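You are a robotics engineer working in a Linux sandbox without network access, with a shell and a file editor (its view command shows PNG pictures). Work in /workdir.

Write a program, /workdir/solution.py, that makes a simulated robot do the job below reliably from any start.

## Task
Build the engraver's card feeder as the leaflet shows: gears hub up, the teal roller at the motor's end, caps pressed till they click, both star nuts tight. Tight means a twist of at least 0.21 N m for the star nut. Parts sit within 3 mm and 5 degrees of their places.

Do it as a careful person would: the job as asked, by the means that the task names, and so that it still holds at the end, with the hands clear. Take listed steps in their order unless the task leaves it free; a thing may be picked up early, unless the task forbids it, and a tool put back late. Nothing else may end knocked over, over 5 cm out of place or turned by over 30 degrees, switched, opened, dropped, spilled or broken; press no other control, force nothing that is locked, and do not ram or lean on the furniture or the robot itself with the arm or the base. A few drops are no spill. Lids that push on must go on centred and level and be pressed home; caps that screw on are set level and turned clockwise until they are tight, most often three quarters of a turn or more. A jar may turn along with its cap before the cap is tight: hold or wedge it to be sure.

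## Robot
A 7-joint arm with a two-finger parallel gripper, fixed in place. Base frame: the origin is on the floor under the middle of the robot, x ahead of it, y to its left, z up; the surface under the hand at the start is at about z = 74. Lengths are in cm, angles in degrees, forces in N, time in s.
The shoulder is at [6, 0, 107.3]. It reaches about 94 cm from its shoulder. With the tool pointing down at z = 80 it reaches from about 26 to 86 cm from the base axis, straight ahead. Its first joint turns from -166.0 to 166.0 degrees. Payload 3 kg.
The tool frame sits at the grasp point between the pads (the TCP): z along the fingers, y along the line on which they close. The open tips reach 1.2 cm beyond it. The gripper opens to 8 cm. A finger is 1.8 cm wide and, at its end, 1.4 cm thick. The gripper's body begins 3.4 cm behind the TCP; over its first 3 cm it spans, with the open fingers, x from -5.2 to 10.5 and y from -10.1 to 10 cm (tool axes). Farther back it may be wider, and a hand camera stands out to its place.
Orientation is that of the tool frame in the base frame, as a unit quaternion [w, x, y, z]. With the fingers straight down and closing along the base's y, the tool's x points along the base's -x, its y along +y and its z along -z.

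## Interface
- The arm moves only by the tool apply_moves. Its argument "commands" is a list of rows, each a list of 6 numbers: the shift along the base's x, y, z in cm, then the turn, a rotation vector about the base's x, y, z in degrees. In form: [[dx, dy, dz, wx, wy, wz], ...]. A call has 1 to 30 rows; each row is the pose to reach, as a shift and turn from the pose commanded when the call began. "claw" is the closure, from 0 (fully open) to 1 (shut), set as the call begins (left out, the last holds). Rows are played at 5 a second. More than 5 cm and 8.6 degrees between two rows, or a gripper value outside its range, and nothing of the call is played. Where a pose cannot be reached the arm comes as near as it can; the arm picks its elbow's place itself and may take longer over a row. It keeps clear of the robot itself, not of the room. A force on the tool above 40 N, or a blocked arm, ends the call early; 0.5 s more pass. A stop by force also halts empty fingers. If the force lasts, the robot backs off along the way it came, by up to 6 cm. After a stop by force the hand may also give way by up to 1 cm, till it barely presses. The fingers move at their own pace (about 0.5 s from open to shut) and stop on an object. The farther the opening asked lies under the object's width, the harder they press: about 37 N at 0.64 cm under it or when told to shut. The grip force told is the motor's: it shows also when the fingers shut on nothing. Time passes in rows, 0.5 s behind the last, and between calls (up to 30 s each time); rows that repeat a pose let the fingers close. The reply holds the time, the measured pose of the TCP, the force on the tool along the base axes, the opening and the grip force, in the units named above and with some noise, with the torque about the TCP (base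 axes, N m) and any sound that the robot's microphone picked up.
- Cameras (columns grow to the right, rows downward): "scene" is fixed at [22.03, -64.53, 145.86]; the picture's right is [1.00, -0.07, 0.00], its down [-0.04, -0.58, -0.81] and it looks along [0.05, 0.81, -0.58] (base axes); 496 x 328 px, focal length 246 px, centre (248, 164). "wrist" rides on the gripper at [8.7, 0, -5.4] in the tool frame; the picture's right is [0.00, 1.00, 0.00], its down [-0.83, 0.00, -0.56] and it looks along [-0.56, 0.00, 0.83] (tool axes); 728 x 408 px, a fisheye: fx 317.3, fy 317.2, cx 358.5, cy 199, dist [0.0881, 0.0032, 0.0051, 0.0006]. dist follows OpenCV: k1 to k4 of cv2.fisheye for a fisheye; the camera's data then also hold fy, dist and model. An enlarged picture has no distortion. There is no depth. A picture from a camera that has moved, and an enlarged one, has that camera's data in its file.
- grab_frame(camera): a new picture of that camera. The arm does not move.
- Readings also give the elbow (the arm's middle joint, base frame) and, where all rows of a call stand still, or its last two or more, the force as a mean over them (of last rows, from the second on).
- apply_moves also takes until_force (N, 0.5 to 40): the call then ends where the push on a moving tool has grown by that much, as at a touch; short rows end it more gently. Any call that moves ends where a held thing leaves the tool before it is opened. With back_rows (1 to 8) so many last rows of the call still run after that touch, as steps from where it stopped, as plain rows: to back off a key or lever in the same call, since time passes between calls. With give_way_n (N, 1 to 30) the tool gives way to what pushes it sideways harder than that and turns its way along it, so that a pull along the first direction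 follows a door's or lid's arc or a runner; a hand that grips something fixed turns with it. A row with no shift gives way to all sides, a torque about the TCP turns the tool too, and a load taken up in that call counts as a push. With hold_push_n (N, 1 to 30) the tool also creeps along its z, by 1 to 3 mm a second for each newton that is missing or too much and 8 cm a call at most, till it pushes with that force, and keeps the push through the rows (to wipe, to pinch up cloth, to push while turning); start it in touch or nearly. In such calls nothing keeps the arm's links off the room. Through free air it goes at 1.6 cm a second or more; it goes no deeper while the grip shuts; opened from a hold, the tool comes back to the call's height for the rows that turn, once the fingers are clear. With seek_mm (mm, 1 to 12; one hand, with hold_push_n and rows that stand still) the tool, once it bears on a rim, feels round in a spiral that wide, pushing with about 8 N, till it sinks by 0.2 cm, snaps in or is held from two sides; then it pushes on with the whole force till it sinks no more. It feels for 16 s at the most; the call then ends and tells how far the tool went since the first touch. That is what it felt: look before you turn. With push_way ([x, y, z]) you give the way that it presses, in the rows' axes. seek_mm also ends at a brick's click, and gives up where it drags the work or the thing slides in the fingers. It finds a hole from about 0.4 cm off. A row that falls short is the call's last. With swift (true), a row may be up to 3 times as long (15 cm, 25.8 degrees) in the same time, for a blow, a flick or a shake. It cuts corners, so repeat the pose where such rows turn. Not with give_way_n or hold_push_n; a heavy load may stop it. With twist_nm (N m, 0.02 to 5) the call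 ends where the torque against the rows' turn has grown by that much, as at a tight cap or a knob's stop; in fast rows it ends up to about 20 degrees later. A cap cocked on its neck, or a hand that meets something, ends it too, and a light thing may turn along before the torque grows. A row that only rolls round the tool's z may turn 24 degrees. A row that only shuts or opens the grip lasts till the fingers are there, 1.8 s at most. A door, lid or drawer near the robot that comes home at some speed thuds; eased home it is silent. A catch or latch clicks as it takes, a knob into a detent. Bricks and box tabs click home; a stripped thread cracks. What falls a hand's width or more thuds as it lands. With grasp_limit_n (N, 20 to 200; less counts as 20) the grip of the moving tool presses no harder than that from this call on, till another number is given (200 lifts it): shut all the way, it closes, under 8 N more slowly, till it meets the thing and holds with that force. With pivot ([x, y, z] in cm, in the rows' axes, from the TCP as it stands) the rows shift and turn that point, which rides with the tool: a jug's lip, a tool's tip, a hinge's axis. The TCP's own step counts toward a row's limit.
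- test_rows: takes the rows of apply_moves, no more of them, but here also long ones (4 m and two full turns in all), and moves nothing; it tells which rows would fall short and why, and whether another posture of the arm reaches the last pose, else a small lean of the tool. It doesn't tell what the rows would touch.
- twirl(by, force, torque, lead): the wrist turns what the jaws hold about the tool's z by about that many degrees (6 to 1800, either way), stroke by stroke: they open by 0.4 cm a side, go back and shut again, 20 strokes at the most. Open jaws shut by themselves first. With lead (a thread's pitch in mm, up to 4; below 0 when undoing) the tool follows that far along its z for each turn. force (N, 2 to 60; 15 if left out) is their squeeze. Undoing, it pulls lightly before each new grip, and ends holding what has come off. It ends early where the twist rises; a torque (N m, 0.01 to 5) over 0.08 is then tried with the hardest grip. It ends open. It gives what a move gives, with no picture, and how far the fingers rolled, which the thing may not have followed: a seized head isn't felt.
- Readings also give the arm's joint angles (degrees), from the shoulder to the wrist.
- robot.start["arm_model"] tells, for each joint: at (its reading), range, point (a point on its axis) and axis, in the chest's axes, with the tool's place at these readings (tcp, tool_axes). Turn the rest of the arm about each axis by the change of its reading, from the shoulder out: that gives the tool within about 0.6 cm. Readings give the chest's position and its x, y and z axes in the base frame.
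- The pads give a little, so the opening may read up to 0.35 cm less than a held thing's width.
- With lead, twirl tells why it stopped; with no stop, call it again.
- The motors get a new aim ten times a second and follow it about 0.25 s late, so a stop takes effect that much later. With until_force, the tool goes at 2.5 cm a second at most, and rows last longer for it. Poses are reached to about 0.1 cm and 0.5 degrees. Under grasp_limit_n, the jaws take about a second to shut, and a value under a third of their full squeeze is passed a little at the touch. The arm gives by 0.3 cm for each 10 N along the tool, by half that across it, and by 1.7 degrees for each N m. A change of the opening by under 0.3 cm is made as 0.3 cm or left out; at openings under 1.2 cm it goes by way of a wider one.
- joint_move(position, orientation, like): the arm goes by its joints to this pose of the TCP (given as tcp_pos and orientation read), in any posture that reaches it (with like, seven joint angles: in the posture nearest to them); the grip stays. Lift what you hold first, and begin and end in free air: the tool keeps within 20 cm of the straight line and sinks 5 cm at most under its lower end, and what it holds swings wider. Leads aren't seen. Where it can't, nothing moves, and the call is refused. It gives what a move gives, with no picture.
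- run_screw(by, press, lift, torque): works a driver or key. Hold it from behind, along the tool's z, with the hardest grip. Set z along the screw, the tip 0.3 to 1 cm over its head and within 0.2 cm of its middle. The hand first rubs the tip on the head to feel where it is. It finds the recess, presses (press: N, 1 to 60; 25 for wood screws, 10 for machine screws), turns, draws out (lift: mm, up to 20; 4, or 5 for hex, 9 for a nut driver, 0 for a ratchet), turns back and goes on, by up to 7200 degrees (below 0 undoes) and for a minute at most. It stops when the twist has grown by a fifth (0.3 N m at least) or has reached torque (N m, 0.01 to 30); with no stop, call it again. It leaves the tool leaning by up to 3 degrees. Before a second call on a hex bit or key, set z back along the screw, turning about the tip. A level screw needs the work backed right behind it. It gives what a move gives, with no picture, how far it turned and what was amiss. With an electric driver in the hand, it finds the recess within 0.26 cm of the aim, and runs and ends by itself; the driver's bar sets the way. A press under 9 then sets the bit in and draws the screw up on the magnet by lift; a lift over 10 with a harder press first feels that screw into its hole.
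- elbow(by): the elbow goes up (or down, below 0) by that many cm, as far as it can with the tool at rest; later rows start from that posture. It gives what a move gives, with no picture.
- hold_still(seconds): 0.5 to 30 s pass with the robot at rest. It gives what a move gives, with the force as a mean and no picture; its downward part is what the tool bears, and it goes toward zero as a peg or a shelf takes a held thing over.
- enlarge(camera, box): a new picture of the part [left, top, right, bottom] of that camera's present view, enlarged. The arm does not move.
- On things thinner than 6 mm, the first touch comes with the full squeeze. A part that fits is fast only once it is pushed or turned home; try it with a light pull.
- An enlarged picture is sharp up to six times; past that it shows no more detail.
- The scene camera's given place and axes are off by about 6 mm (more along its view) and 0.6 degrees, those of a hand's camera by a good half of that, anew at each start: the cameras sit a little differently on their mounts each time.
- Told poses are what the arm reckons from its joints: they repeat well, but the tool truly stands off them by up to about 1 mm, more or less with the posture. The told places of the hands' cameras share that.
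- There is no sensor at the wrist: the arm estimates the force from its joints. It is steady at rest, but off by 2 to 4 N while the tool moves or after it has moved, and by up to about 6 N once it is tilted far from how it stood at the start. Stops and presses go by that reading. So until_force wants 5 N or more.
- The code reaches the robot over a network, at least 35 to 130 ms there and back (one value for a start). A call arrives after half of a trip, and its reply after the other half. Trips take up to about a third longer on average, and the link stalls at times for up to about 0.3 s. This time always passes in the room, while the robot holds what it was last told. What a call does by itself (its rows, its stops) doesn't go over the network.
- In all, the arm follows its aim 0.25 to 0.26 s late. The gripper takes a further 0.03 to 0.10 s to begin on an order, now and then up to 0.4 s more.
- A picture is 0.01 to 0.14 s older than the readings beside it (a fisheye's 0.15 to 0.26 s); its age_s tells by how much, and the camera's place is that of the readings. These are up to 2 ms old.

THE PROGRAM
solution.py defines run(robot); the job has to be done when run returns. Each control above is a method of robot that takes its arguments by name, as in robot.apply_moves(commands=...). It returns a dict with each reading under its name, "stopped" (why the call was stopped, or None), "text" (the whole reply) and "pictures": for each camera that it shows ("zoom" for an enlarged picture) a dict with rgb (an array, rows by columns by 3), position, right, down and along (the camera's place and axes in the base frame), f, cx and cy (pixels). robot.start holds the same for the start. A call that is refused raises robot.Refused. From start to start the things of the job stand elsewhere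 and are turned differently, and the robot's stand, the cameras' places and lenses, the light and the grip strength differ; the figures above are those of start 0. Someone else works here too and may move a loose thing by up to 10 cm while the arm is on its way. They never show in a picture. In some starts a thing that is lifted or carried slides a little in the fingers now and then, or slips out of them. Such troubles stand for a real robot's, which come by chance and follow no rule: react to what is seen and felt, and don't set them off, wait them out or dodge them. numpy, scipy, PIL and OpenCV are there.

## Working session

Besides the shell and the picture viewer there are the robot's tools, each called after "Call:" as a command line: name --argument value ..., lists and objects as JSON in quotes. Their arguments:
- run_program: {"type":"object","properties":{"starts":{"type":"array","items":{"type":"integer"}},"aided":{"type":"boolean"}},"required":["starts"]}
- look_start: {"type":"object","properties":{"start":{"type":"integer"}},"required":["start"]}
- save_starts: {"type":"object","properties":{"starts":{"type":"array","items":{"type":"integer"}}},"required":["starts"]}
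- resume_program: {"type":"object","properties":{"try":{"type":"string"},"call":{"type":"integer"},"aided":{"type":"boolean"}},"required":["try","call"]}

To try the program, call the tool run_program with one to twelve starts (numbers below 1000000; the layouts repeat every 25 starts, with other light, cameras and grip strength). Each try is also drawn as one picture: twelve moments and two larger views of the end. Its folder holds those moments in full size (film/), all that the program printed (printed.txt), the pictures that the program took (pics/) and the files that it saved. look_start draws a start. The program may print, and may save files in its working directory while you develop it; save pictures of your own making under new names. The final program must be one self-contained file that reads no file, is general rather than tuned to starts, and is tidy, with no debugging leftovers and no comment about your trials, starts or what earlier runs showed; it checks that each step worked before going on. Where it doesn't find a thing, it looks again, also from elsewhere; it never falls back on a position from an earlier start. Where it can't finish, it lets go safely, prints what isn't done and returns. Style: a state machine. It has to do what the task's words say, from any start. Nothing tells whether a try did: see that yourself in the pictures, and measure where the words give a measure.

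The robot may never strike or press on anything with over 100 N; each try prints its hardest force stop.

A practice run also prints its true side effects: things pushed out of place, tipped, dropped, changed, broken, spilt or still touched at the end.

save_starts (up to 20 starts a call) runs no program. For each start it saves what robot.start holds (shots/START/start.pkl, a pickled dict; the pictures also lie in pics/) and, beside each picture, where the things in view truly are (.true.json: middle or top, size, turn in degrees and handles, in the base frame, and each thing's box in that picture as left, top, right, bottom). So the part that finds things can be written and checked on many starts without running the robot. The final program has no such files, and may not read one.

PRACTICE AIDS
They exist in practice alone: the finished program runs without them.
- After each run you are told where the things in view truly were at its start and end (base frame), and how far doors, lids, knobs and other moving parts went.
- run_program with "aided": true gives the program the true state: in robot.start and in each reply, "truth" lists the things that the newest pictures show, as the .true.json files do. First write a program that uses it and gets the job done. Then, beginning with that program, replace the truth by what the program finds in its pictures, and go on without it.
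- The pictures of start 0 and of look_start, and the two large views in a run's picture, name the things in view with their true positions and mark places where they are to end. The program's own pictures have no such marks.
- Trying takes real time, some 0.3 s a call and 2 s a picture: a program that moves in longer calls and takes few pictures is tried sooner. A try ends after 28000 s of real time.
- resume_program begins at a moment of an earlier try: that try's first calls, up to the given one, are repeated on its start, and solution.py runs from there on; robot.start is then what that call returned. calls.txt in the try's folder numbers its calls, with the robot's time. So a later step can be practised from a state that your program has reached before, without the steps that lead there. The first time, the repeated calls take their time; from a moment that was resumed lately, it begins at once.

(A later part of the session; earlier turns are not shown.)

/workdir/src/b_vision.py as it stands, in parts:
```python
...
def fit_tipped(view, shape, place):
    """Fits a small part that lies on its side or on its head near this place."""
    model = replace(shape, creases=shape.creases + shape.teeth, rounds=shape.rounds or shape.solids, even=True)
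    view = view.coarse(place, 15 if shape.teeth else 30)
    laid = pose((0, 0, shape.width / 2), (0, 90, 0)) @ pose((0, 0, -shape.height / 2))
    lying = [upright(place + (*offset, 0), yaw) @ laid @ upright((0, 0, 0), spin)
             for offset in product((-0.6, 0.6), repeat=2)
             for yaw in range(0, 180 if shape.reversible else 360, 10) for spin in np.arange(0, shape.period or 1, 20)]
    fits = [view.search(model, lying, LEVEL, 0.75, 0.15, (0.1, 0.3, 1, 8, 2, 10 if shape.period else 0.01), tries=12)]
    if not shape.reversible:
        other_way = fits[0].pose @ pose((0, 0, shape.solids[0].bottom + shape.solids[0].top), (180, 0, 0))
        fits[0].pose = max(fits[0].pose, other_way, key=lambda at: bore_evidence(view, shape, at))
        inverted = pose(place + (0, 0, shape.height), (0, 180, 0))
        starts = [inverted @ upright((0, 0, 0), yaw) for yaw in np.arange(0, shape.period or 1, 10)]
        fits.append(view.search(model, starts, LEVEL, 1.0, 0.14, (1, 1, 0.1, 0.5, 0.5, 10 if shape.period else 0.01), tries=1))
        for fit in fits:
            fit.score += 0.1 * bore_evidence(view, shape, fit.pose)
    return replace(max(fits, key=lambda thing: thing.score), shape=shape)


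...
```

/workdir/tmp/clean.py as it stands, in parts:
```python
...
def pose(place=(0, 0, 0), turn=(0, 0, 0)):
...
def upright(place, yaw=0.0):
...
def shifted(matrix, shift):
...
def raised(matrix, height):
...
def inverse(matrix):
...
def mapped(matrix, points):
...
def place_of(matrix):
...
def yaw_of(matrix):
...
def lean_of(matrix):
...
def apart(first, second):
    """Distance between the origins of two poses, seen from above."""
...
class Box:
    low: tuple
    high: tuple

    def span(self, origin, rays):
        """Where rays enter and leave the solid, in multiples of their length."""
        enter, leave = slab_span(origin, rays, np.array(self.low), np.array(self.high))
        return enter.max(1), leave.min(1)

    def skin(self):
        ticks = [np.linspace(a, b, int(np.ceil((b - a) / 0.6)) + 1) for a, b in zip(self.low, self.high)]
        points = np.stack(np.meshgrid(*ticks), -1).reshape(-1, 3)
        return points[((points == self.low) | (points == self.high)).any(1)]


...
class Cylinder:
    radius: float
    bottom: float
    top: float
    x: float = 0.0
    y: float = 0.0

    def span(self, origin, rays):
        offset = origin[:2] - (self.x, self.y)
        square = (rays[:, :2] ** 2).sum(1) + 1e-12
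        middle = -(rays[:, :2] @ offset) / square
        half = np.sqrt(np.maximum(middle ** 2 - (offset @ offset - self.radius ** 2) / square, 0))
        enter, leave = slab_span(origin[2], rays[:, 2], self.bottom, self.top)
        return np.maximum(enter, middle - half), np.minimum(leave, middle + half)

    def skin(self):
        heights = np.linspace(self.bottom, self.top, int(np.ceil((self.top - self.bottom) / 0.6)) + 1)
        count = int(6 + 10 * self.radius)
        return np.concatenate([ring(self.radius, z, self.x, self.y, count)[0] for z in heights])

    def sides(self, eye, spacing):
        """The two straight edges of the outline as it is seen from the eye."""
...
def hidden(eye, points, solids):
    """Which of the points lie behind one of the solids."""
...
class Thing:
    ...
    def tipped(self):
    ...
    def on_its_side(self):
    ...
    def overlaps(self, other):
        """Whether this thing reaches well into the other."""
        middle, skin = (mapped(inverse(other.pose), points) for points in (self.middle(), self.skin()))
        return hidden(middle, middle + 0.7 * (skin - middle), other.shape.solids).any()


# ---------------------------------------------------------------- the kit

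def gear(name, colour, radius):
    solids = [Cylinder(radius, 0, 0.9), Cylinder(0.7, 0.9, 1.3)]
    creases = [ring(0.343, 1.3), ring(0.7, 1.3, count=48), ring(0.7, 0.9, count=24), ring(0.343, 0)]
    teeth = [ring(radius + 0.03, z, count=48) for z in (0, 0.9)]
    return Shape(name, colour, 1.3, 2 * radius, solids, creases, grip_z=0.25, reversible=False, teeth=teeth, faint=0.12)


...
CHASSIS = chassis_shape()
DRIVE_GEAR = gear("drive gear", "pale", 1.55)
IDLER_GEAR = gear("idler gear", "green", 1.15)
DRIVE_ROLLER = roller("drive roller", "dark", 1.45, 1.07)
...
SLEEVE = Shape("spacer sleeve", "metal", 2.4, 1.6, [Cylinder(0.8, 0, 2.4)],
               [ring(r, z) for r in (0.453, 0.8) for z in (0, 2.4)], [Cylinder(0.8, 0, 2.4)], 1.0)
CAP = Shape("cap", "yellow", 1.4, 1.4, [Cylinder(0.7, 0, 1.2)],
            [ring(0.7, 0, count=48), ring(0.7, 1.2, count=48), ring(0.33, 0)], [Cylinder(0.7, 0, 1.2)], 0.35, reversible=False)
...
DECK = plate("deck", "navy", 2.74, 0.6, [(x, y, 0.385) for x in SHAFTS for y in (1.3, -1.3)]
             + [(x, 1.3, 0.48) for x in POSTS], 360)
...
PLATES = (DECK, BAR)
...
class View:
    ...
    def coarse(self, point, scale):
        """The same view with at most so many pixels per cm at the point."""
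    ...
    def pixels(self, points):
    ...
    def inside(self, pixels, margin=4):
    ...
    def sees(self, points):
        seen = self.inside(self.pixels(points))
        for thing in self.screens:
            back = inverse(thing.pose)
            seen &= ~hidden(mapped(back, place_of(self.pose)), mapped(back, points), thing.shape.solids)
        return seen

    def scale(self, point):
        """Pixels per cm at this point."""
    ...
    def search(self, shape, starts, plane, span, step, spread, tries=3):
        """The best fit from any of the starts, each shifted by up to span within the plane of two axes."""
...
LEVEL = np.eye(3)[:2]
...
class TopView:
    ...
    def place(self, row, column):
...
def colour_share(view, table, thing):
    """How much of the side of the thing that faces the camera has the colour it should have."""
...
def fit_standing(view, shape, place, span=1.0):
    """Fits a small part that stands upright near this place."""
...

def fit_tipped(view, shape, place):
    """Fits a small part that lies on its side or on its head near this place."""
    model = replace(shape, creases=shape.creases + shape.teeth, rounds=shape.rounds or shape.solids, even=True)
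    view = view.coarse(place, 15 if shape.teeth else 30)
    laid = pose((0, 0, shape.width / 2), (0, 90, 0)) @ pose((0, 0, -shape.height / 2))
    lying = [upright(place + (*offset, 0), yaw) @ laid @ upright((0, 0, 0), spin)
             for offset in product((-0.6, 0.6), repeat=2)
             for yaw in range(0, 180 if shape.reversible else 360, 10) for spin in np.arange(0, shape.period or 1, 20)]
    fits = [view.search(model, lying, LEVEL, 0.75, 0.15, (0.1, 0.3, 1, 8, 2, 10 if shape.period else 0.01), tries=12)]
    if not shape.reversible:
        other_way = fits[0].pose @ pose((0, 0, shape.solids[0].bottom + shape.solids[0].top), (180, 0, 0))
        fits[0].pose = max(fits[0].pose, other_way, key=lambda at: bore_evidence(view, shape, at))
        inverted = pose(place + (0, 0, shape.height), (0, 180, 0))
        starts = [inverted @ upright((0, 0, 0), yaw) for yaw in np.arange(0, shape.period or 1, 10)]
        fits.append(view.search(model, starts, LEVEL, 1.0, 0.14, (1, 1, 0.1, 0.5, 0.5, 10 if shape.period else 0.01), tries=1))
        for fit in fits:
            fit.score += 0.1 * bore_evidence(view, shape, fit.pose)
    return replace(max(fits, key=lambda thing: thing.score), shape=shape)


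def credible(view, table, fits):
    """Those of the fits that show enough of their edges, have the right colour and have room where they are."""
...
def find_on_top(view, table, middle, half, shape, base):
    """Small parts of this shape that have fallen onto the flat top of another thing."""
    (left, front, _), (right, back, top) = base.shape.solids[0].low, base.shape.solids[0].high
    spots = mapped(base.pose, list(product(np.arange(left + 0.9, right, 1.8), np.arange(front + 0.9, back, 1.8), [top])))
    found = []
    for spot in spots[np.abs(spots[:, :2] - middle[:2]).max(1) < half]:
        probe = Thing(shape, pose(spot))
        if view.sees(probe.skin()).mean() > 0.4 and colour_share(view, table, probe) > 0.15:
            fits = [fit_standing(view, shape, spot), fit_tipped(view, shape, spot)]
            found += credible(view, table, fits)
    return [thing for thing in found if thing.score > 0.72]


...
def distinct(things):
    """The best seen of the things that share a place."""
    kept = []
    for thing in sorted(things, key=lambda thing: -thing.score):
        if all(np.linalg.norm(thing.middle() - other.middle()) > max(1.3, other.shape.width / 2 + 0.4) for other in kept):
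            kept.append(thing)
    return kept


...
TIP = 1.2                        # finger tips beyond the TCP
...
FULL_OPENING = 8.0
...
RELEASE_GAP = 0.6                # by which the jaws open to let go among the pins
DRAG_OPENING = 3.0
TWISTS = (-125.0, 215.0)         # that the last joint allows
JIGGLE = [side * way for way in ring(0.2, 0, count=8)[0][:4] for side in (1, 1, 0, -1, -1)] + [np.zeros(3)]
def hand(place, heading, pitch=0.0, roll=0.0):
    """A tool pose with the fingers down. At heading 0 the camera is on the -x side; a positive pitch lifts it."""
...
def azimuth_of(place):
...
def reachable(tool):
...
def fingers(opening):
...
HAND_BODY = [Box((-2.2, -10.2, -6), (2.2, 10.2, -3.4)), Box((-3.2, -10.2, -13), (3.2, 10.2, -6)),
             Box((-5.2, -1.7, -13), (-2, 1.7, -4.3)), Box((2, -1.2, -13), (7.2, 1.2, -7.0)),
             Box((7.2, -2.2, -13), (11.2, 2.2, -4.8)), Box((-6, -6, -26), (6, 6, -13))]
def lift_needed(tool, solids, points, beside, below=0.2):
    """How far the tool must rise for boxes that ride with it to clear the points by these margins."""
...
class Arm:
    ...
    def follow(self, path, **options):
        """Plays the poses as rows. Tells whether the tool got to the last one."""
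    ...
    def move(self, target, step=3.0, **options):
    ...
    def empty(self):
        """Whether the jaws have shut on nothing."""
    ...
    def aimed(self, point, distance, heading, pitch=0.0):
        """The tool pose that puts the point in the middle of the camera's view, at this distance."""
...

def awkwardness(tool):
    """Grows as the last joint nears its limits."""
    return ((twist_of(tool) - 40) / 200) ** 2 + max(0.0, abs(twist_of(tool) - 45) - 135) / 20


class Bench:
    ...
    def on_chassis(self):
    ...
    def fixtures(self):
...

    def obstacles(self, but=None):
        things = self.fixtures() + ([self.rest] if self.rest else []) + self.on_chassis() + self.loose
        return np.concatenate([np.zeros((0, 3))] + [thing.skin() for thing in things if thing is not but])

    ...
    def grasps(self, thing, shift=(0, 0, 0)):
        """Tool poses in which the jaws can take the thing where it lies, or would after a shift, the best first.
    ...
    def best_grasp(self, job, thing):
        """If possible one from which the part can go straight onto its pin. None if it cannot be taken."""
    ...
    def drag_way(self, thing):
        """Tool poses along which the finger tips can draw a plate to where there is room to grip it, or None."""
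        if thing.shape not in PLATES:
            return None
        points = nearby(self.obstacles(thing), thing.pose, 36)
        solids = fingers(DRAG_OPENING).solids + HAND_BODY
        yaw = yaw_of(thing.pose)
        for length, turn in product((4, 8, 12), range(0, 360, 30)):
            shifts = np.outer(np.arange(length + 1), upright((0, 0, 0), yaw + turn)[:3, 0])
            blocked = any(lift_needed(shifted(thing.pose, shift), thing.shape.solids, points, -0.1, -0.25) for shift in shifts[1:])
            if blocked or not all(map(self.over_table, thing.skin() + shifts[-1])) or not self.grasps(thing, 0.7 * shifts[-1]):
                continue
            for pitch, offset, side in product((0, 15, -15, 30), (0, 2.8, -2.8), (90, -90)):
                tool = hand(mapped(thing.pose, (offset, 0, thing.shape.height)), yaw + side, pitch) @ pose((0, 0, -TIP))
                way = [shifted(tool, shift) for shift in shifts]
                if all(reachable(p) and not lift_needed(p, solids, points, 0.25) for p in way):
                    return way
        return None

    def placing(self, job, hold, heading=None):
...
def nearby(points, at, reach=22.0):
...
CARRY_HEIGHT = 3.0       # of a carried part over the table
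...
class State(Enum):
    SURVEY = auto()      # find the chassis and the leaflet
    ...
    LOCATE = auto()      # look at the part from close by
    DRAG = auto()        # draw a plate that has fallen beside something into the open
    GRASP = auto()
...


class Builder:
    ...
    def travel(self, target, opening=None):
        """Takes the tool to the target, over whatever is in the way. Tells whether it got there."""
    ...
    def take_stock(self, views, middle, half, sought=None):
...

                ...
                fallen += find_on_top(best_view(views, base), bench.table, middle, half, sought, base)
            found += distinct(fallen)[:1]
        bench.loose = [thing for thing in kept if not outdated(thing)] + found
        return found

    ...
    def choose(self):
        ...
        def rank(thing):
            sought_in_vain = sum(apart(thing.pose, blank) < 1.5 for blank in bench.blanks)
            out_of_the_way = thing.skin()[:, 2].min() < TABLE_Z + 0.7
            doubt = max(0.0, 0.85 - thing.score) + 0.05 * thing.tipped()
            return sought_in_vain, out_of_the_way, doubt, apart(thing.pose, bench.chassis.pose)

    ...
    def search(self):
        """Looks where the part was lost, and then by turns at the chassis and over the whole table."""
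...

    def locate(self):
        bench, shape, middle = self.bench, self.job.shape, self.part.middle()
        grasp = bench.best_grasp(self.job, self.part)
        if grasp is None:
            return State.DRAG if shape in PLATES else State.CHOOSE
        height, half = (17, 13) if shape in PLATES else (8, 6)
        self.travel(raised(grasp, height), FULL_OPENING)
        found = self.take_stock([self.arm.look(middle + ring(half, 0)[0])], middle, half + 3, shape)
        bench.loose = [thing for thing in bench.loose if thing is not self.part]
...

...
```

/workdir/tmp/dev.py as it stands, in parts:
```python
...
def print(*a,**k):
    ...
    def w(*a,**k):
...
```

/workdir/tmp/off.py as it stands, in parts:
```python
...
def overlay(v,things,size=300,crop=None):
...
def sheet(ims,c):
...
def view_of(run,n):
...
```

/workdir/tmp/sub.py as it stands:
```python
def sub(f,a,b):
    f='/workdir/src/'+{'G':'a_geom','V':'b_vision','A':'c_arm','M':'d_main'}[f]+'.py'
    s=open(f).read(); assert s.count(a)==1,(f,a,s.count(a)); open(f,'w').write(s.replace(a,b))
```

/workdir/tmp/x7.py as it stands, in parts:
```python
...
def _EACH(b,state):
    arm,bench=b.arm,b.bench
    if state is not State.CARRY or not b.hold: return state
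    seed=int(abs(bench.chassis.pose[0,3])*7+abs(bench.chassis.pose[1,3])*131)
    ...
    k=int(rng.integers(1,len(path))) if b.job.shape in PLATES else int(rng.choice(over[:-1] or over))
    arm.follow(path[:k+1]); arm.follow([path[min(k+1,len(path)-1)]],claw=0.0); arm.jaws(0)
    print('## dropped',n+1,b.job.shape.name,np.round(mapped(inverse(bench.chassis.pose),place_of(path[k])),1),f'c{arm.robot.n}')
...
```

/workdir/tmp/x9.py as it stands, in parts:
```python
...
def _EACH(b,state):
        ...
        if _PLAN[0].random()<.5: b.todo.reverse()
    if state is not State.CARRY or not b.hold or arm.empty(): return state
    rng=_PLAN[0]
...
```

View /workdir/tmp/a.png

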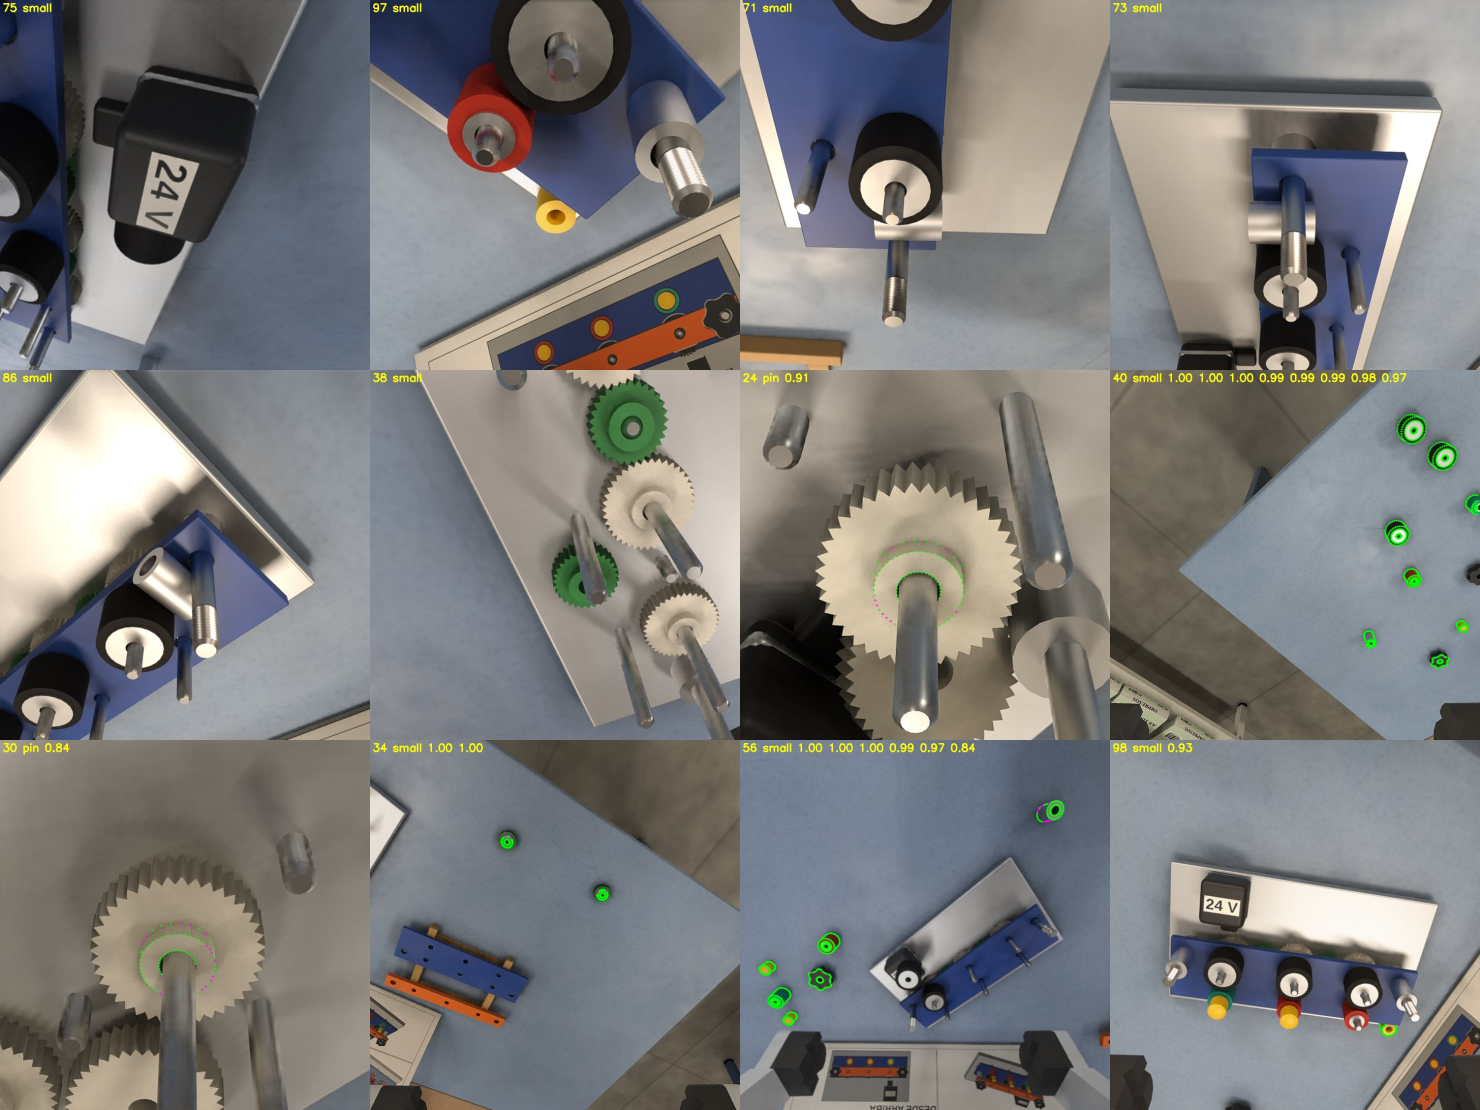

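```bash
cd /workdir/tmp && cat > e2.py <<'E'
from sub import sub
sub('G','''    y: float = 0.0

    def span(self, origin, rays):
        offset''','''    y: float = 0.0

    def core(self):
        """The largest box within it."""
        half = self.radius / np.sqrt(2)
        return Box((self.x - half, self.y - half, self.bottom), (self.x + half, self.y + half, self.top))

    def span(self, origin, rays):
        offset''')
sub('G','''    high: tuple

    def span(''','''    high: tuple

    def core(self):
        return self

    def span(''')
sub('G','''        return hidden(middle, middle + 0.7 * (skin - middle), other.shape.solids).any()
''','''        return hidden(middle, middle + 0.7 * (skin - middle), other.shape.solids).any()


def screened(eye, points, things):
    """Which of the points lie behind one of the things."""
    behind = np.zeros(len(points), bool)
    for thing in things:
        back = inverse(thing.pose)
        behind |= hidden(mapped(back, eye), mapped(back, points), thing.shape.solids)
    return behind
''')
sub('V','''        seen = self.inside(self.pixels(points))
        for thing in self.screens:
            back = inverse(thing.pose)
            seen &= ~hidden(mapped(back, place_of(self.pose)), mapped(back, points), thing.shape.solids)
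        return seen
''','''        return self.inside(self.pixels(points)) & ~screened(place_of(self.pose), points, self.screens)
''')
sub('V','''    """Small parts of this shape that have fallen onto the flat top of another thing."""
    (left, front, _), (right, back, top) = base.shape.solids[0].low, base.shape.solids[0].high
    spots = mapped(base.pose, list(product(np.arange(left + 0.9, right, 1.8), np.arange(front + 0.9, back, 1.8), [top])))
''','''    """Small parts of this shape that have fallen onto the flat tops of another thing."""
    spots = mapped(base.pose, [(x, y, box.high[2]) for box in base.shape.solids if isinstance(box, Box)
                               for x in np.arange(box.low[0] + 0.9, box.high[0], 1.8)
                               for y in np.arange(box.low[1] + 0.9, box.high[1], 1.8)])
''')
sub('V','''    for thing in sorted(things, key=lambda thing: -thing.score):
        if all(np.linalg''','''    for thing in sorted(things, key=lambda thing: 0.1 * bool(thing.shape.teeth and thing.tipped()) - thing.score):
        if all(np.linalg''')
sub('V','''    """The best seen of the things that share a place."""''','''    """The best seen of the things that share a place. A toothed outline says little of which end is up."""''')
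sub('A','''        """Tool poses along which the finger tips can draw a plate to where there is room to grip it, or None."""
        if thing.shape not in PLATES:
            return None
        points = nearby(self.obstacles(thing), thing.pose, 36)
        solids = fingers(DRAG_OPENING).solids + HAND_BODY
        yaw = yaw_of(thing.pose)
        for length, turn in product((4, 8, 12), range(0, 360, 30)):
            shifts = np.outer(np.arange(length + 1), upright((0, 0, 0), yaw + turn)[:3, 0])
            blocked = any(lift_needed(shifted(thing.pose, shift), thing.shape.solids, points, -0.1, -0.25) for shift in shifts[1:])
            if blocked or not all(map(self.over_table, thing.skin() + shifts[-1])) or not self.grasps(thing, 0.7 * shifts[-1]):
                continue
            for pitch, offset, side in product((0, 15, -15, 30), (0, 2.8, -2.8), (90, -90)):
                tool = hand(mapped(thing.pose, (offset, 0, thing.shape.height)), yaw + side, pitch) @ pose((0, 0, -TIP))
                way = [shifted(tool, shift) for shift in shifts]
                if all(reachable(p) and not lift_needed(p, solids, points, 0.25) for p in way):
                    return way
        return None
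''','''        """Tool poses along which the finger tips can draw a thing to where there is room to grip it, or None."""
        if thing.on_its_side():
            return None
        shape, yaw = thing.shape, yaw_of(thing.pose)
        points = nearby(self.obstacles(thing), thing.pose, 36)
        solids, body = fingers(drag_opening(shape)).solids + HAND_BODY, [shape.solids[0].core()]
        offsets, sides = ((0, 2.8, -2.8), (90, -90)) if shape in PLATES else ((0,), range(0, 360, 15))
        for length, turn in product((4, 8, 12), range(0, 360, 15)):
            shifts = np.outer(np.arange(0, length + 0.1, 0.5), upright((0, 0, 0), yaw + turn)[:3, 0])
            blocked = any(lift_needed(shifted(thing.pose, shift), body, points, -0.1, -0.25) for shift in shifts[2:])
            if blocked or not all(map(self.over_table, thing.skin() + shifts[-1])):
                continue
            tops = [mapped(thing.pose, (offset, 0, shape.height * (not thing.tipped()))) for offset in offsets]
            tools = (hand(top, yaw + side, pitch) @ pose((0, 0, -TIP)) for pitch, top, side in product((0, 15, -15, 30), tops, sides))
            ways = ([shifted(tool, shift) for shift in shifts] for tool in tools)
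            way = next((way for way in ways if all(reachable(p) and not lift_needed(p, solids, points, 0.25, 0.1) for p in way)), None)
            if way and self.grasps(thing, 0.7 * shifts[-1]):
                return way
        return None
''')
sub('A','DRAG_OPENING = 3.0\n','')
sub('A','''def awkwardness(tool):''','''def drag_opening(shape):
    return 3.0 if shape in PLATES else 0.0


def awkwardness(tool):''')
sub('M','DRAG_OPENING)','drag_opening(self.part.shape))')
sub('M','# draw a plate that has fallen beside something into the open','# draw a part that has fallen beside something into the open')
sub('M','''        grasp = bench.best_grasp(self.job, self.part)
        if grasp is None:
            return State.DRAG if shape in PLATES else State.CHOOSE
        height, half = (17, 13) if shape in PLATES else (8, 6)
        self.travel(raised(grasp, height), FULL_OPENING)
''','''        grasp = bench.best_grasp(self.job, self.part)
        if grasp is None:
            return State.DRAG
        tool, half = (raised(grasp, 17), 13) if shape in PLATES else (self.clear_view(raised(grasp, 8)), 6)
        self.travel(tool, FULL_OPENING)
''')
sub('M','''    def locate(self):''','''    def clear_view(self, preferred):
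        """The preferred tool pose, or another one if something hides the part in work from there."""
        arm, middle, things = self.arm, self.part.middle(), self.bench.fixtures() + self.bench.on_chassis()
        points = self.part.skin() + (0, 0, 0.15)
        others = [arm.aimed(middle, 26, azimuth_of(middle) + twist, pitch) for twist in (0, 60, -60, 120) for pitch in (30, 15)]
        return min([preferred, *filter(reachable, others)],
                   key=lambda tool: max(0.08, screened(place_of(tool @ arm.mount), points, things).mean()))

    def locate(self):''')
E
python3 e2.py; cat > t33.py <<'E'
from off import *
for run,n,shape in (('038_start5',51,IDLER_GEAR),('038_start5',64,IDLER_GEAR),('038_start11',54,IDLER_GEAR),('038_start13',25,DRIVE_GEAR),('038_start14',19,DRIVE_GEAR),('038_start7',96,CAP),('038_start3',56,DRIVE_ROLLER),('038_start3',74,DRIVE_ROLLER),('038_start17',70,SLEEVE)):
    v,b,d=view_of(run,n); t0=time.time()
    f=[]
    for base in [b.chassis]+[t for t in b.on_chassis() if t.shape is DECK]: f+=find_on_top(v,b.table,place_of(b.chassis.pose),22,shape,base)
    f=distinct(f); t1=time.time()
    print(run,n,[(round(t.score,2),round(lean_of(t.pose)),np.round(mapped(inverse(b.chassis.pose),t.middle()),1).tolist()) for t in f],round(t1-t0,1))
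    if f:
        t=f[0]; b.loose=[x for x in b.loose if apart(x.pose,t.pose)>2]+[t]
        g=b.grasps(t); t2=time.time(); w=b.drag_way(t); t3=time.time()
        print('    grasps',len(g),round(t2-t1,1),'drag',None if w is None else (np.round(mapped(inverse(b.chassis.pose),place_of(w[-1])),1),round(180-lean_of(w[0]))),round(t3-t2,1))
E
python3 t33.py
```

```text
038_start5 51 [(1.0, 0, [2.1, -3.7, 1.8])] 5.2
    grasps 0 1.6 drag (array([-0.2, -7. ,  3.7]), 0) 2.2
038_start5 64 [(1.0, 0, [2.1, -3.7, 1.9])] 6.2
    grasps 0 1.5 drag (array([-0.2, -6.9,  3.7]), 0) 1.7
038_start11 54 [(1.0, 0, [-1.6, -3.6, 1.8])] 5.8
    grasps 0 2.0 drag (array([-3.7, -7. ,  3.7]), 0) 3.2
038_start13 25 [(0.88, 0, [-9.2, 3.8, 1.8]), (0.78, 83, [-3.2, 3.9, 2.8])] 51.9
    grasps 0 4.8 drag (array([-13.1,   6.2,   3.5]), 30) 2.7
038_start14 19 [(0.88, 0, [-8.3, 1.3, 1.8]), (0.86, 0, [7.1, -2.3, 1.8]), (0.75, 88, [2.4, -1.6, 2.8])] 47.4
    grasps 0 1.3 drag None 2.7
038_start7 96 [(1.03, 180, [9.7, -5.7, 1.9])] 1.6
    grasps 4 6.4 drag None 25.1
038_start3 56 [(0.94, 0, [-5.6, 4.0, 5.6])] 9.7
    grasps 68 0.8 drag (array([-9.5,  3.2,  8. ]), 0) 1.0
038_start3 74 [(0.83, 89, [-3.3, 4.3, 2.6])] 10.6
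    grasps 13 8.1 drag None 0.0
038_start17 70 [(0.92, 90, [7.8, -0.2, 4.2])] 32.3
    grasps 24 0.6 drag None 0.0
```

```bash
cd /workdir/tmp && grep -n "^SEARCH" -A3 ../runs/038_start13/log.txt | grep " v" | cut -c1-30 | tr '\n' ' '; grep -n "^SEARCH" -A3 ../runs/038_start14/log.txt | grep " v" | cut -c1-30| tr '\n' ' '; cat > t34.py <<'E'
from off import *
ims=[]
def standing2(view,shape,place):
    model = replace(shape, creases=shape.creases + shape.teeth, rounds=shape.rounds or shape.solids, even=True, faint=0)
    return replace(fit_standing(view.coarse(place, 15 if shape.teeth else 30),model,place),shape=shape)
for run,ns,p in (('038_start13',(25,32,45),(47.2,36.1,75.2)),('038_start14',(19,33,46),(21.2,42.8,75.2))):
  for n in ns:
    v,b,d=view_of(run,n); p=np.array(p)
    f=fit_standing(v,DRIVE_GEAR,p); g=standing2(v,DRIVE_GEAR,p)
    print(run,n,round(v.scale(p)),f.score,place_of(f.pose),g.score,place_of(g.pose),colour_share(v,b.table,g),v.sees(g.skin()+(0,0,.15)).mean(),any(map(g.overlaps,v.screens)))
    ims.append(overlay(v,[g],400,(p,6)))
    box=CHASSIS.solids[0]
    r=[]
    for x,y in product(np.arange(-10,11,1.8),np.arange(-5.3,6.1,1.8)):
        r+=credible(v,b.table,[standing2(v,DRIVE_GEAR,mapped(b.chassis.pose,(x,y,1.2)))])
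    print('    ',[(round(t.score,2),np.round(mapped(inverse(b.chassis.pose),t.middle()),1).tolist()) for t in distinct(r)])
sheet(ims,3)
E
python3 t34.py
```

```text
89-   v25 top drive gear 0.88  134-   v31 small drive r 0.99 159-   v44 small drive r 0.99 54-   v19 top drive gear 0.88  178-   v33 small teal ro 1.00, 203-   v46 small spacer  0.91 038_start13 25 14 0.4577615044333718 [46.44528455 35.81978208 75.20688952] 0.48063233494758606 [47.38947427 35.00996303 75.21310456] 0.9583333333333334 0.8651685393258427 True
     []
038_start13 32 19 0.0 [47.2 36.1 75.2] 0.0 [47.2 36.1 75.2] 0.0 0.0 False
     []
038_start13 45 19 0.0 [47.2 36.1 75.2] 0.0 [47.2 36.1 75.2] 0.0 0.0 False
     []
038_start14 19 15 0.7511127401481975 [21.12602936 42.92049719 75.19668774] 0.46435073018074036 [21.70278422 43.38432561 75.22789265] 0.9444444444444444 0.651685393258427 True
     []
038_start14 33 25 0.6867146627469496 [20.21767726 42.40518864 75.21516879] 0.5534704923629761 [21.19526894 41.92047455 75.19146667] 0.9027777777777778 0.7528089887640449 True
     []
038_start14 46 24 0.5639326843348417 [22.09354677 43.04862332 75.20958064] 0.6217421889305115 [22.0812595  43.10448138 75.18686556] 0.4722222222222222 0.6404494382022472 True
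     []
```

View /workdir/tmp/a.png

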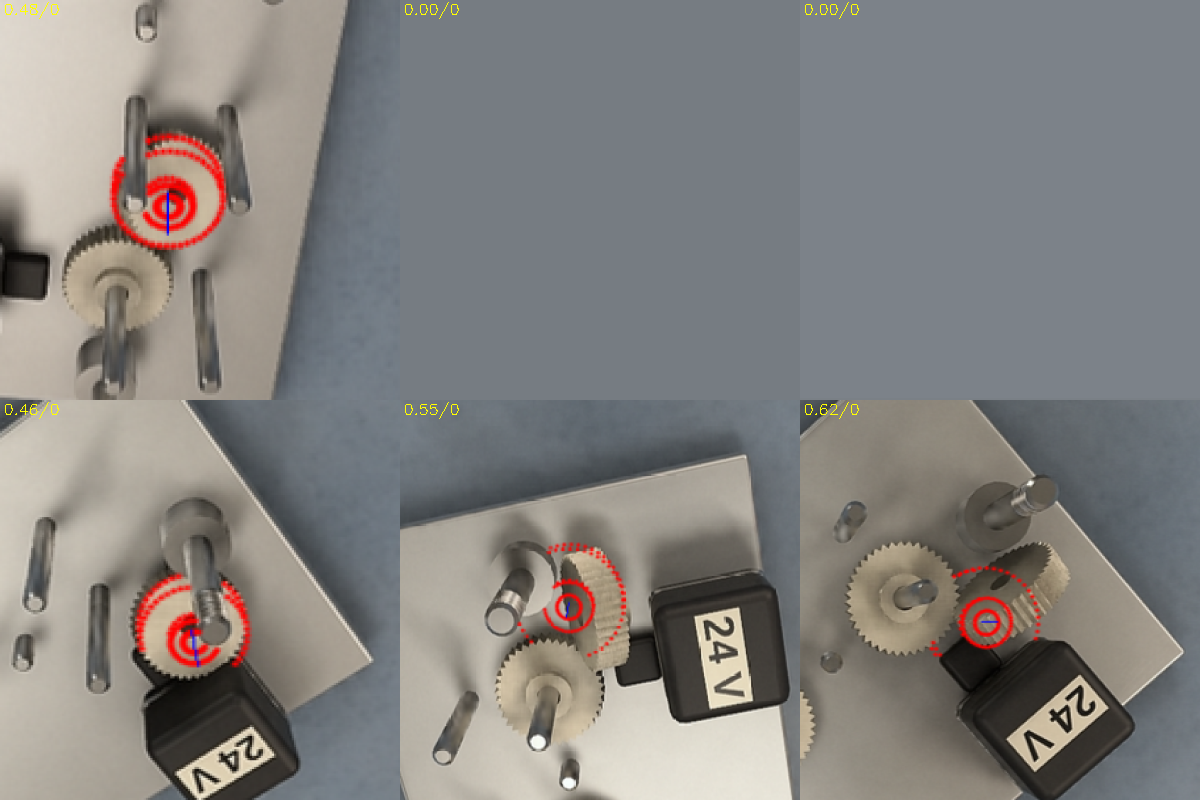

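```bash
cd /workdir/tmp && cat > e3.py <<'E'
from sub import sub
sub('V','''def fit_tipped(view, shape, place):
    """Fits a small part that lies on its side or on its head near this place."""
    model = replace(shape, creases=shape.creases + shape.teeth, rounds=shape.rounds or shape.solids, even=True)
    view = view.coarse(place, 15 if shape.teeth else 30)
''','''def outlined(view, shape, place):
    """A view and a model in which the whole outline of a small part can be matched, however it lies."""
    model = replace(shape, creases=shape.creases + shape.teeth, rounds=shape.rounds or shape.solids, faint=0.0, even=True)
    return view.coarse(place, 15 if shape.teeth else 30), model


def fit_propped(view, shape, place):
    """Fits a small part that stands near this place, level or with one side propped up."""
    view, model = outlined(view, shape, place)
    starts = [upright(place, yaw) @ pose((0, 0, shape.width / 2 * np.sin(np.radians(tilt))), (0, tilt, 0))
              for yaw in range(0, 360, 20) for tilt in (12, 24, 36)]
    level = fit_standing(view, model, place)
    propped = view.search(model, starts, LEVEL, 1.0, 0.15, (1, 1, 0.2, 6, 6, 10 if shape.period else 0.01), tries=6)
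    return replace(level if level.score > propped.score - 0.08 else propped, shape=shape)


def fit_tipped(view, shape, place):
    """Fits a small part that lies on its side or on its head near this place."""
    view, model = outlined(view, shape, place)
''')
sub('V','''            fits = [fit_standing(view, shape, spot), fit_tipped(view, shape, spot)]
            found += credible(view, table, fits)
''','''            found += credible(view, table, [fit_propped(view, shape, spot), fit_tipped(view, shape, spot)])
''')
sub('M','''        if grasp is None:
            return State.DRAG
        tool, half''','''        if grasp is None:
            grasp = hand(middle + (0, 0, 4), azimuth_of(middle))
        tool, half''')
sub('M','''        if grasp is None:
            return State.CHOOSE
        planned''','''        if grasp is None:
            return State.DRAG
        planned''')
sub('M','''        if self.travel(raised(way[0], CARRY_HEIGHT), drag_opening(self.part.shape)) and arm.move(raised(way[0], 0.8), 0.8, until_force=12):
            arm.move(raised(way[0], -0.3), 0.15, until_force=6)
            level''','''        above = self.travel(raised(way[0], CARRY_HEIGHT), drag_opening(self.part.shape))
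        if above and arm.move(raised(way[0], 0.8), 0.8, until_force=12) and not arm.move(raised(way[0], -0.6), 0.1, until_force=6):
            level''')
sub('M','''            found += distinct(fallen)[:1]
''','''            found += sorted(distinct(fallen), key=bench.sought_in_vain)[:1]
''')
sub('M','''            sought_in_vain = sum(apart(thing.pose, blank) < 1.5 for blank in bench.blanks)
''','')
sub('M','return sought_in_vain, out_of','return bench.sought_in_vain(thing), out_of')
sub('A','''    def obstacles(self, but=None):''','''    def sought_in_vain(self, thing):
        return sum(apart(thing.pose, blank) < 1.5 for blank in self.blanks)

    def obstacles(self, but=None):''')
E
python3 e3.py; sed -i "s/('038_start17',70,SLEEVE))/('038_start17',70,SLEEVE),('038_start14',33,DRIVE_GEAR),('038_start14',46,DRIVE_GEAR),('038_start13',31,DRIVE_GEAR),('038_start13',44,DRIVE_GEAR),('038_start7',31,DRIVE_GEAR),('038_start7',32,DRIVE_GEAR),('038_start3',38,IDLER_GEAR))/" t33.py; python3 t33.py
```

```text
Still running in the background as job /tmp/bash_jobs.1000/d352c4c729bc (pid 14441).
```

```bash
cat /tmp/bash_jobs.1000/d352c4c729bc/stdout /tmp/bash_jobs.1000/d352c4c729bc/stderr; nproc; uptime
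```

```text
038_start5 51 [(0.94, 0, [2.1, -3.7, 1.9])] 7.6
    grasps 0 1.5 drag (array([-0.2, -7. ,  3.7]), 0) 2.2
038_start5 64 [(0.97, 4, [2.1, -3.7, 2.1])] 9.7
    grasps 0 2.2 drag (array([ 0.1, -7.1,  3.9]), 0) 2.1
038_start11 54 [(0.9, 0, [-1.6, -3.6, 1.9])] 8.4
    grasps 0 1.9 drag (array([-3.7, -7. ,  3.7]), 0) 3.2
038_start13 25 [(0.78, 83, [-3.2, 3.9, 2.8])] 82.2
    grasps 16 2.7 drag None 0.0
038_start14 19 [(0.75, 88, [2.4, -1.6, 2.8]), (0.74, 90, [7.2, -1.9, 2.7])] 76.4
    grasps 13 1.9 drag None 0.0
038_start7 96 [(1.03, 180, [9.7, -5.7, 1.9])] 2.1
    grasps 4 6.2 drag None 23.8
038_start3 56 [(0.94, 1, [-5.5, 4.1, 5.8])] 16.7
    grasps 68 0.8 drag (array([-2.6,  1.4,  8.1]), 0) 1.0
038_start3 74 [(0.83, 89, [-3.3, 4.3, 2.6])] 18.7
    grasps 13 8.6 drag None 0.0
038_start17 70 [(0.92, 90, [7.8, -0.2, 4.2])] 55.4
    grasps 24 0.6 drag None 0.0
038_start14 33 [] 84.0
038_start14 46 [] 84.2
038_start13 31 [(0.95, 180, [-2.9, -2.9, 1.9])] 84.0
    grasps 0 4.6 drag (array([-4.2, -6.7,  3.7]), 0) 4.1
038_start13 44 [(0.92, 180, [-2.9, -3.0, 1.8])] 85.8
    grasps 0 4.6 drag (array([-5.1, -6.3,  3.7]), 0) 4.3
038_start7 31 [(0.94, 0, [6.5, 1.1, 1.9]), (0.76, 88, [4.7, 1.8, 2.8])] 74.1
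    grasps 4 6.0 drag (array([10. ,  3.1,  3.7]), 15) 6.5
038_start7 32 [(0.84, 0, [6.5, 1.1, 1.9])] 40.7
    grasps 4 6.2 drag (array([10. ,  3.1,  3.7]), 15) 6.3
038_start3 38 [(0.86, 2, [2.8, -6.0, 2.1])] 1.9
    grasps 42 4.0 drag (array([-0.5, -8.2,  4. ]), 0) 2.6
2
 07:55:25 up 11:09,  0 users,  load average: 0.85, 0.95, 0.75
```

```bash
cd /workdir/tmp && cat > e4.py <<'E'
from sub import sub
s=open('/workdir/src/b_vision.py').read()
a=s.index('def outlined('); b=s.index('    laid = pose(')
s=s[:a]+'''def fit_tipped(view, shape, place):
    """Fits a small part that lies on its side or on its head near this place."""
    model = replace(shape, creases=shape.creases + shape.teeth, rounds=shape.rounds or shape.solids, even=True)
    view = view.coarse(place, 15 if shape.teeth else 30)
'''+s[b:]
open('/workdir/src/b_vision.py','w').write(s)
sub('V','[fit_propped(view, shape, spot), fit_tipped','[fit_standing(view, shape, spot), fit_tipped')
s=open('/workdir/tmp/x7.py').read()
s=s.replace("    arm.follow(path[:k+1]); arm.follow([path","    if not arm.follow(path[:k+1]): return state\n    arm.follow([path")
s=s.replace("if state is not State.CARRY or not b.hold:","if state is not State.CARRY or not b.hold or arm.empty():")
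open('/workdir/tmp/x7.py','w').write(s)
E
python3 e4.py; cd ..; ./build.sh dev "_PP=0" "_PS=0.25" "SWEEPS=SWEEPS[:1]" tmp/x7.py; grep -h "hold_push" runs/038_start2[13]/log.txt | sed -E 's/.*apply ([0-9]+) .*(F\[.*\]) w.*(T\[.*\])/\1 \2 \3/'; grep -h "twirl" runs/038_start2[13]/log.txt | sed -E 's/.*-> (\[.*\]) F.*(q3.{0,30}).*/\1 \2/'
```

```text
8 F[-8.0, -7.5, 29.7] T[-0.23, 0.06, -0.07]
21 F[-4.6, -1.7, 28.5] T[-0.24, 0.08, -0.16]
8 F[-4.9, -7.1, 28.3] T[0.08, 0.43, -0.09]
20 F[-2.0, -2.8, 28.1] T[-0.15, 0.24, 0.16]
8 F[-3.4, -8.2, 28.8] T[0.09, 0.16, -0.21]
21 F[0.4, -4.0, 29.7] T[-0.16, 0.08, -0.04]
8 F[-3.3, -7.5, 29.4] T[-0.13, 0.22, -0.09]
21 F[1.8, -3.2, 29.3] T[-0.09, 0.34, 0.1]
8 F[-8.4, -11.2, 30.1] T[-0.2, 0.21, 0.15]
21 F[-3.4, -5.0, 29.1] T[-0.16, -0.06, 0.35]
8 F[-7.8, -12.3, 30.9] T[-0.36, 0.2, 0.23]
21 F[1.2, -1.9, 28.8] T[-0.23, 0.03, 0.25]
8 F[-10.3, -10.3, 30.3] T[0.09, 0.55, 0.21]
20 F[-2.5, -1.6, 27.8] T[-0.37, 0.14, 0.18]
8 F[-9.7, -8.3, 30.1] T[-0.37, 0.35, 0.11]
20 F[0.0, -1.4, 27.9] T[-0.41, 0.16, 0.16]
[46.81, 32.71, 82.9] q3 -38 q7 119  {'fingers rolled'
[46.76, 32.59, 82.62] q3 -38 q7 118  {'fingers rolled'
[46.81, 32.6, 82.55] q3 -39 q7 119  {'fingers rolled'
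[46.79, 32.69, 82.47] q3 -7 q7 -24 the twist at the wr
[29.08, 36.36, 82.98] q3 28 q7 -32  {'fingers rolled':
[29.09, 36.36, 82.75] q3 30 q7 -30  {'fingers rolled':
[29.08, 36.35, 82.42] q3 32 q7 -30  {'fingers rolled':
[29.1, 36.36, 82.41] q3 27 q7 -9 the twist at the wri
[43.82, 54.28, 82.88] q3 9 q7 -32  {'fingers rolled': 
[43.79, 54.26, 82.53] q3 18 q7 -26  {'fingers rolled':
[43.78, 54.24, 82.34] q3 20 q7 -23  {'fingers rolled':
[43.78, 54.31, 82.42] q3 18 q7 -8 the twist at the wri
[56.23, 41.25, 82.94] q3 13 q7 -32  {'fingers rolled':
[56.26, 41.27, 82.77] q3 14 q7 -31  {'fingers rolled':
[56.22, 41.24, 82.4] q3 14 q7 -32  {'fingers rolled':
[56.23, 41.27, 82.5] q3 9 q7 -11 the twist at the wri
```

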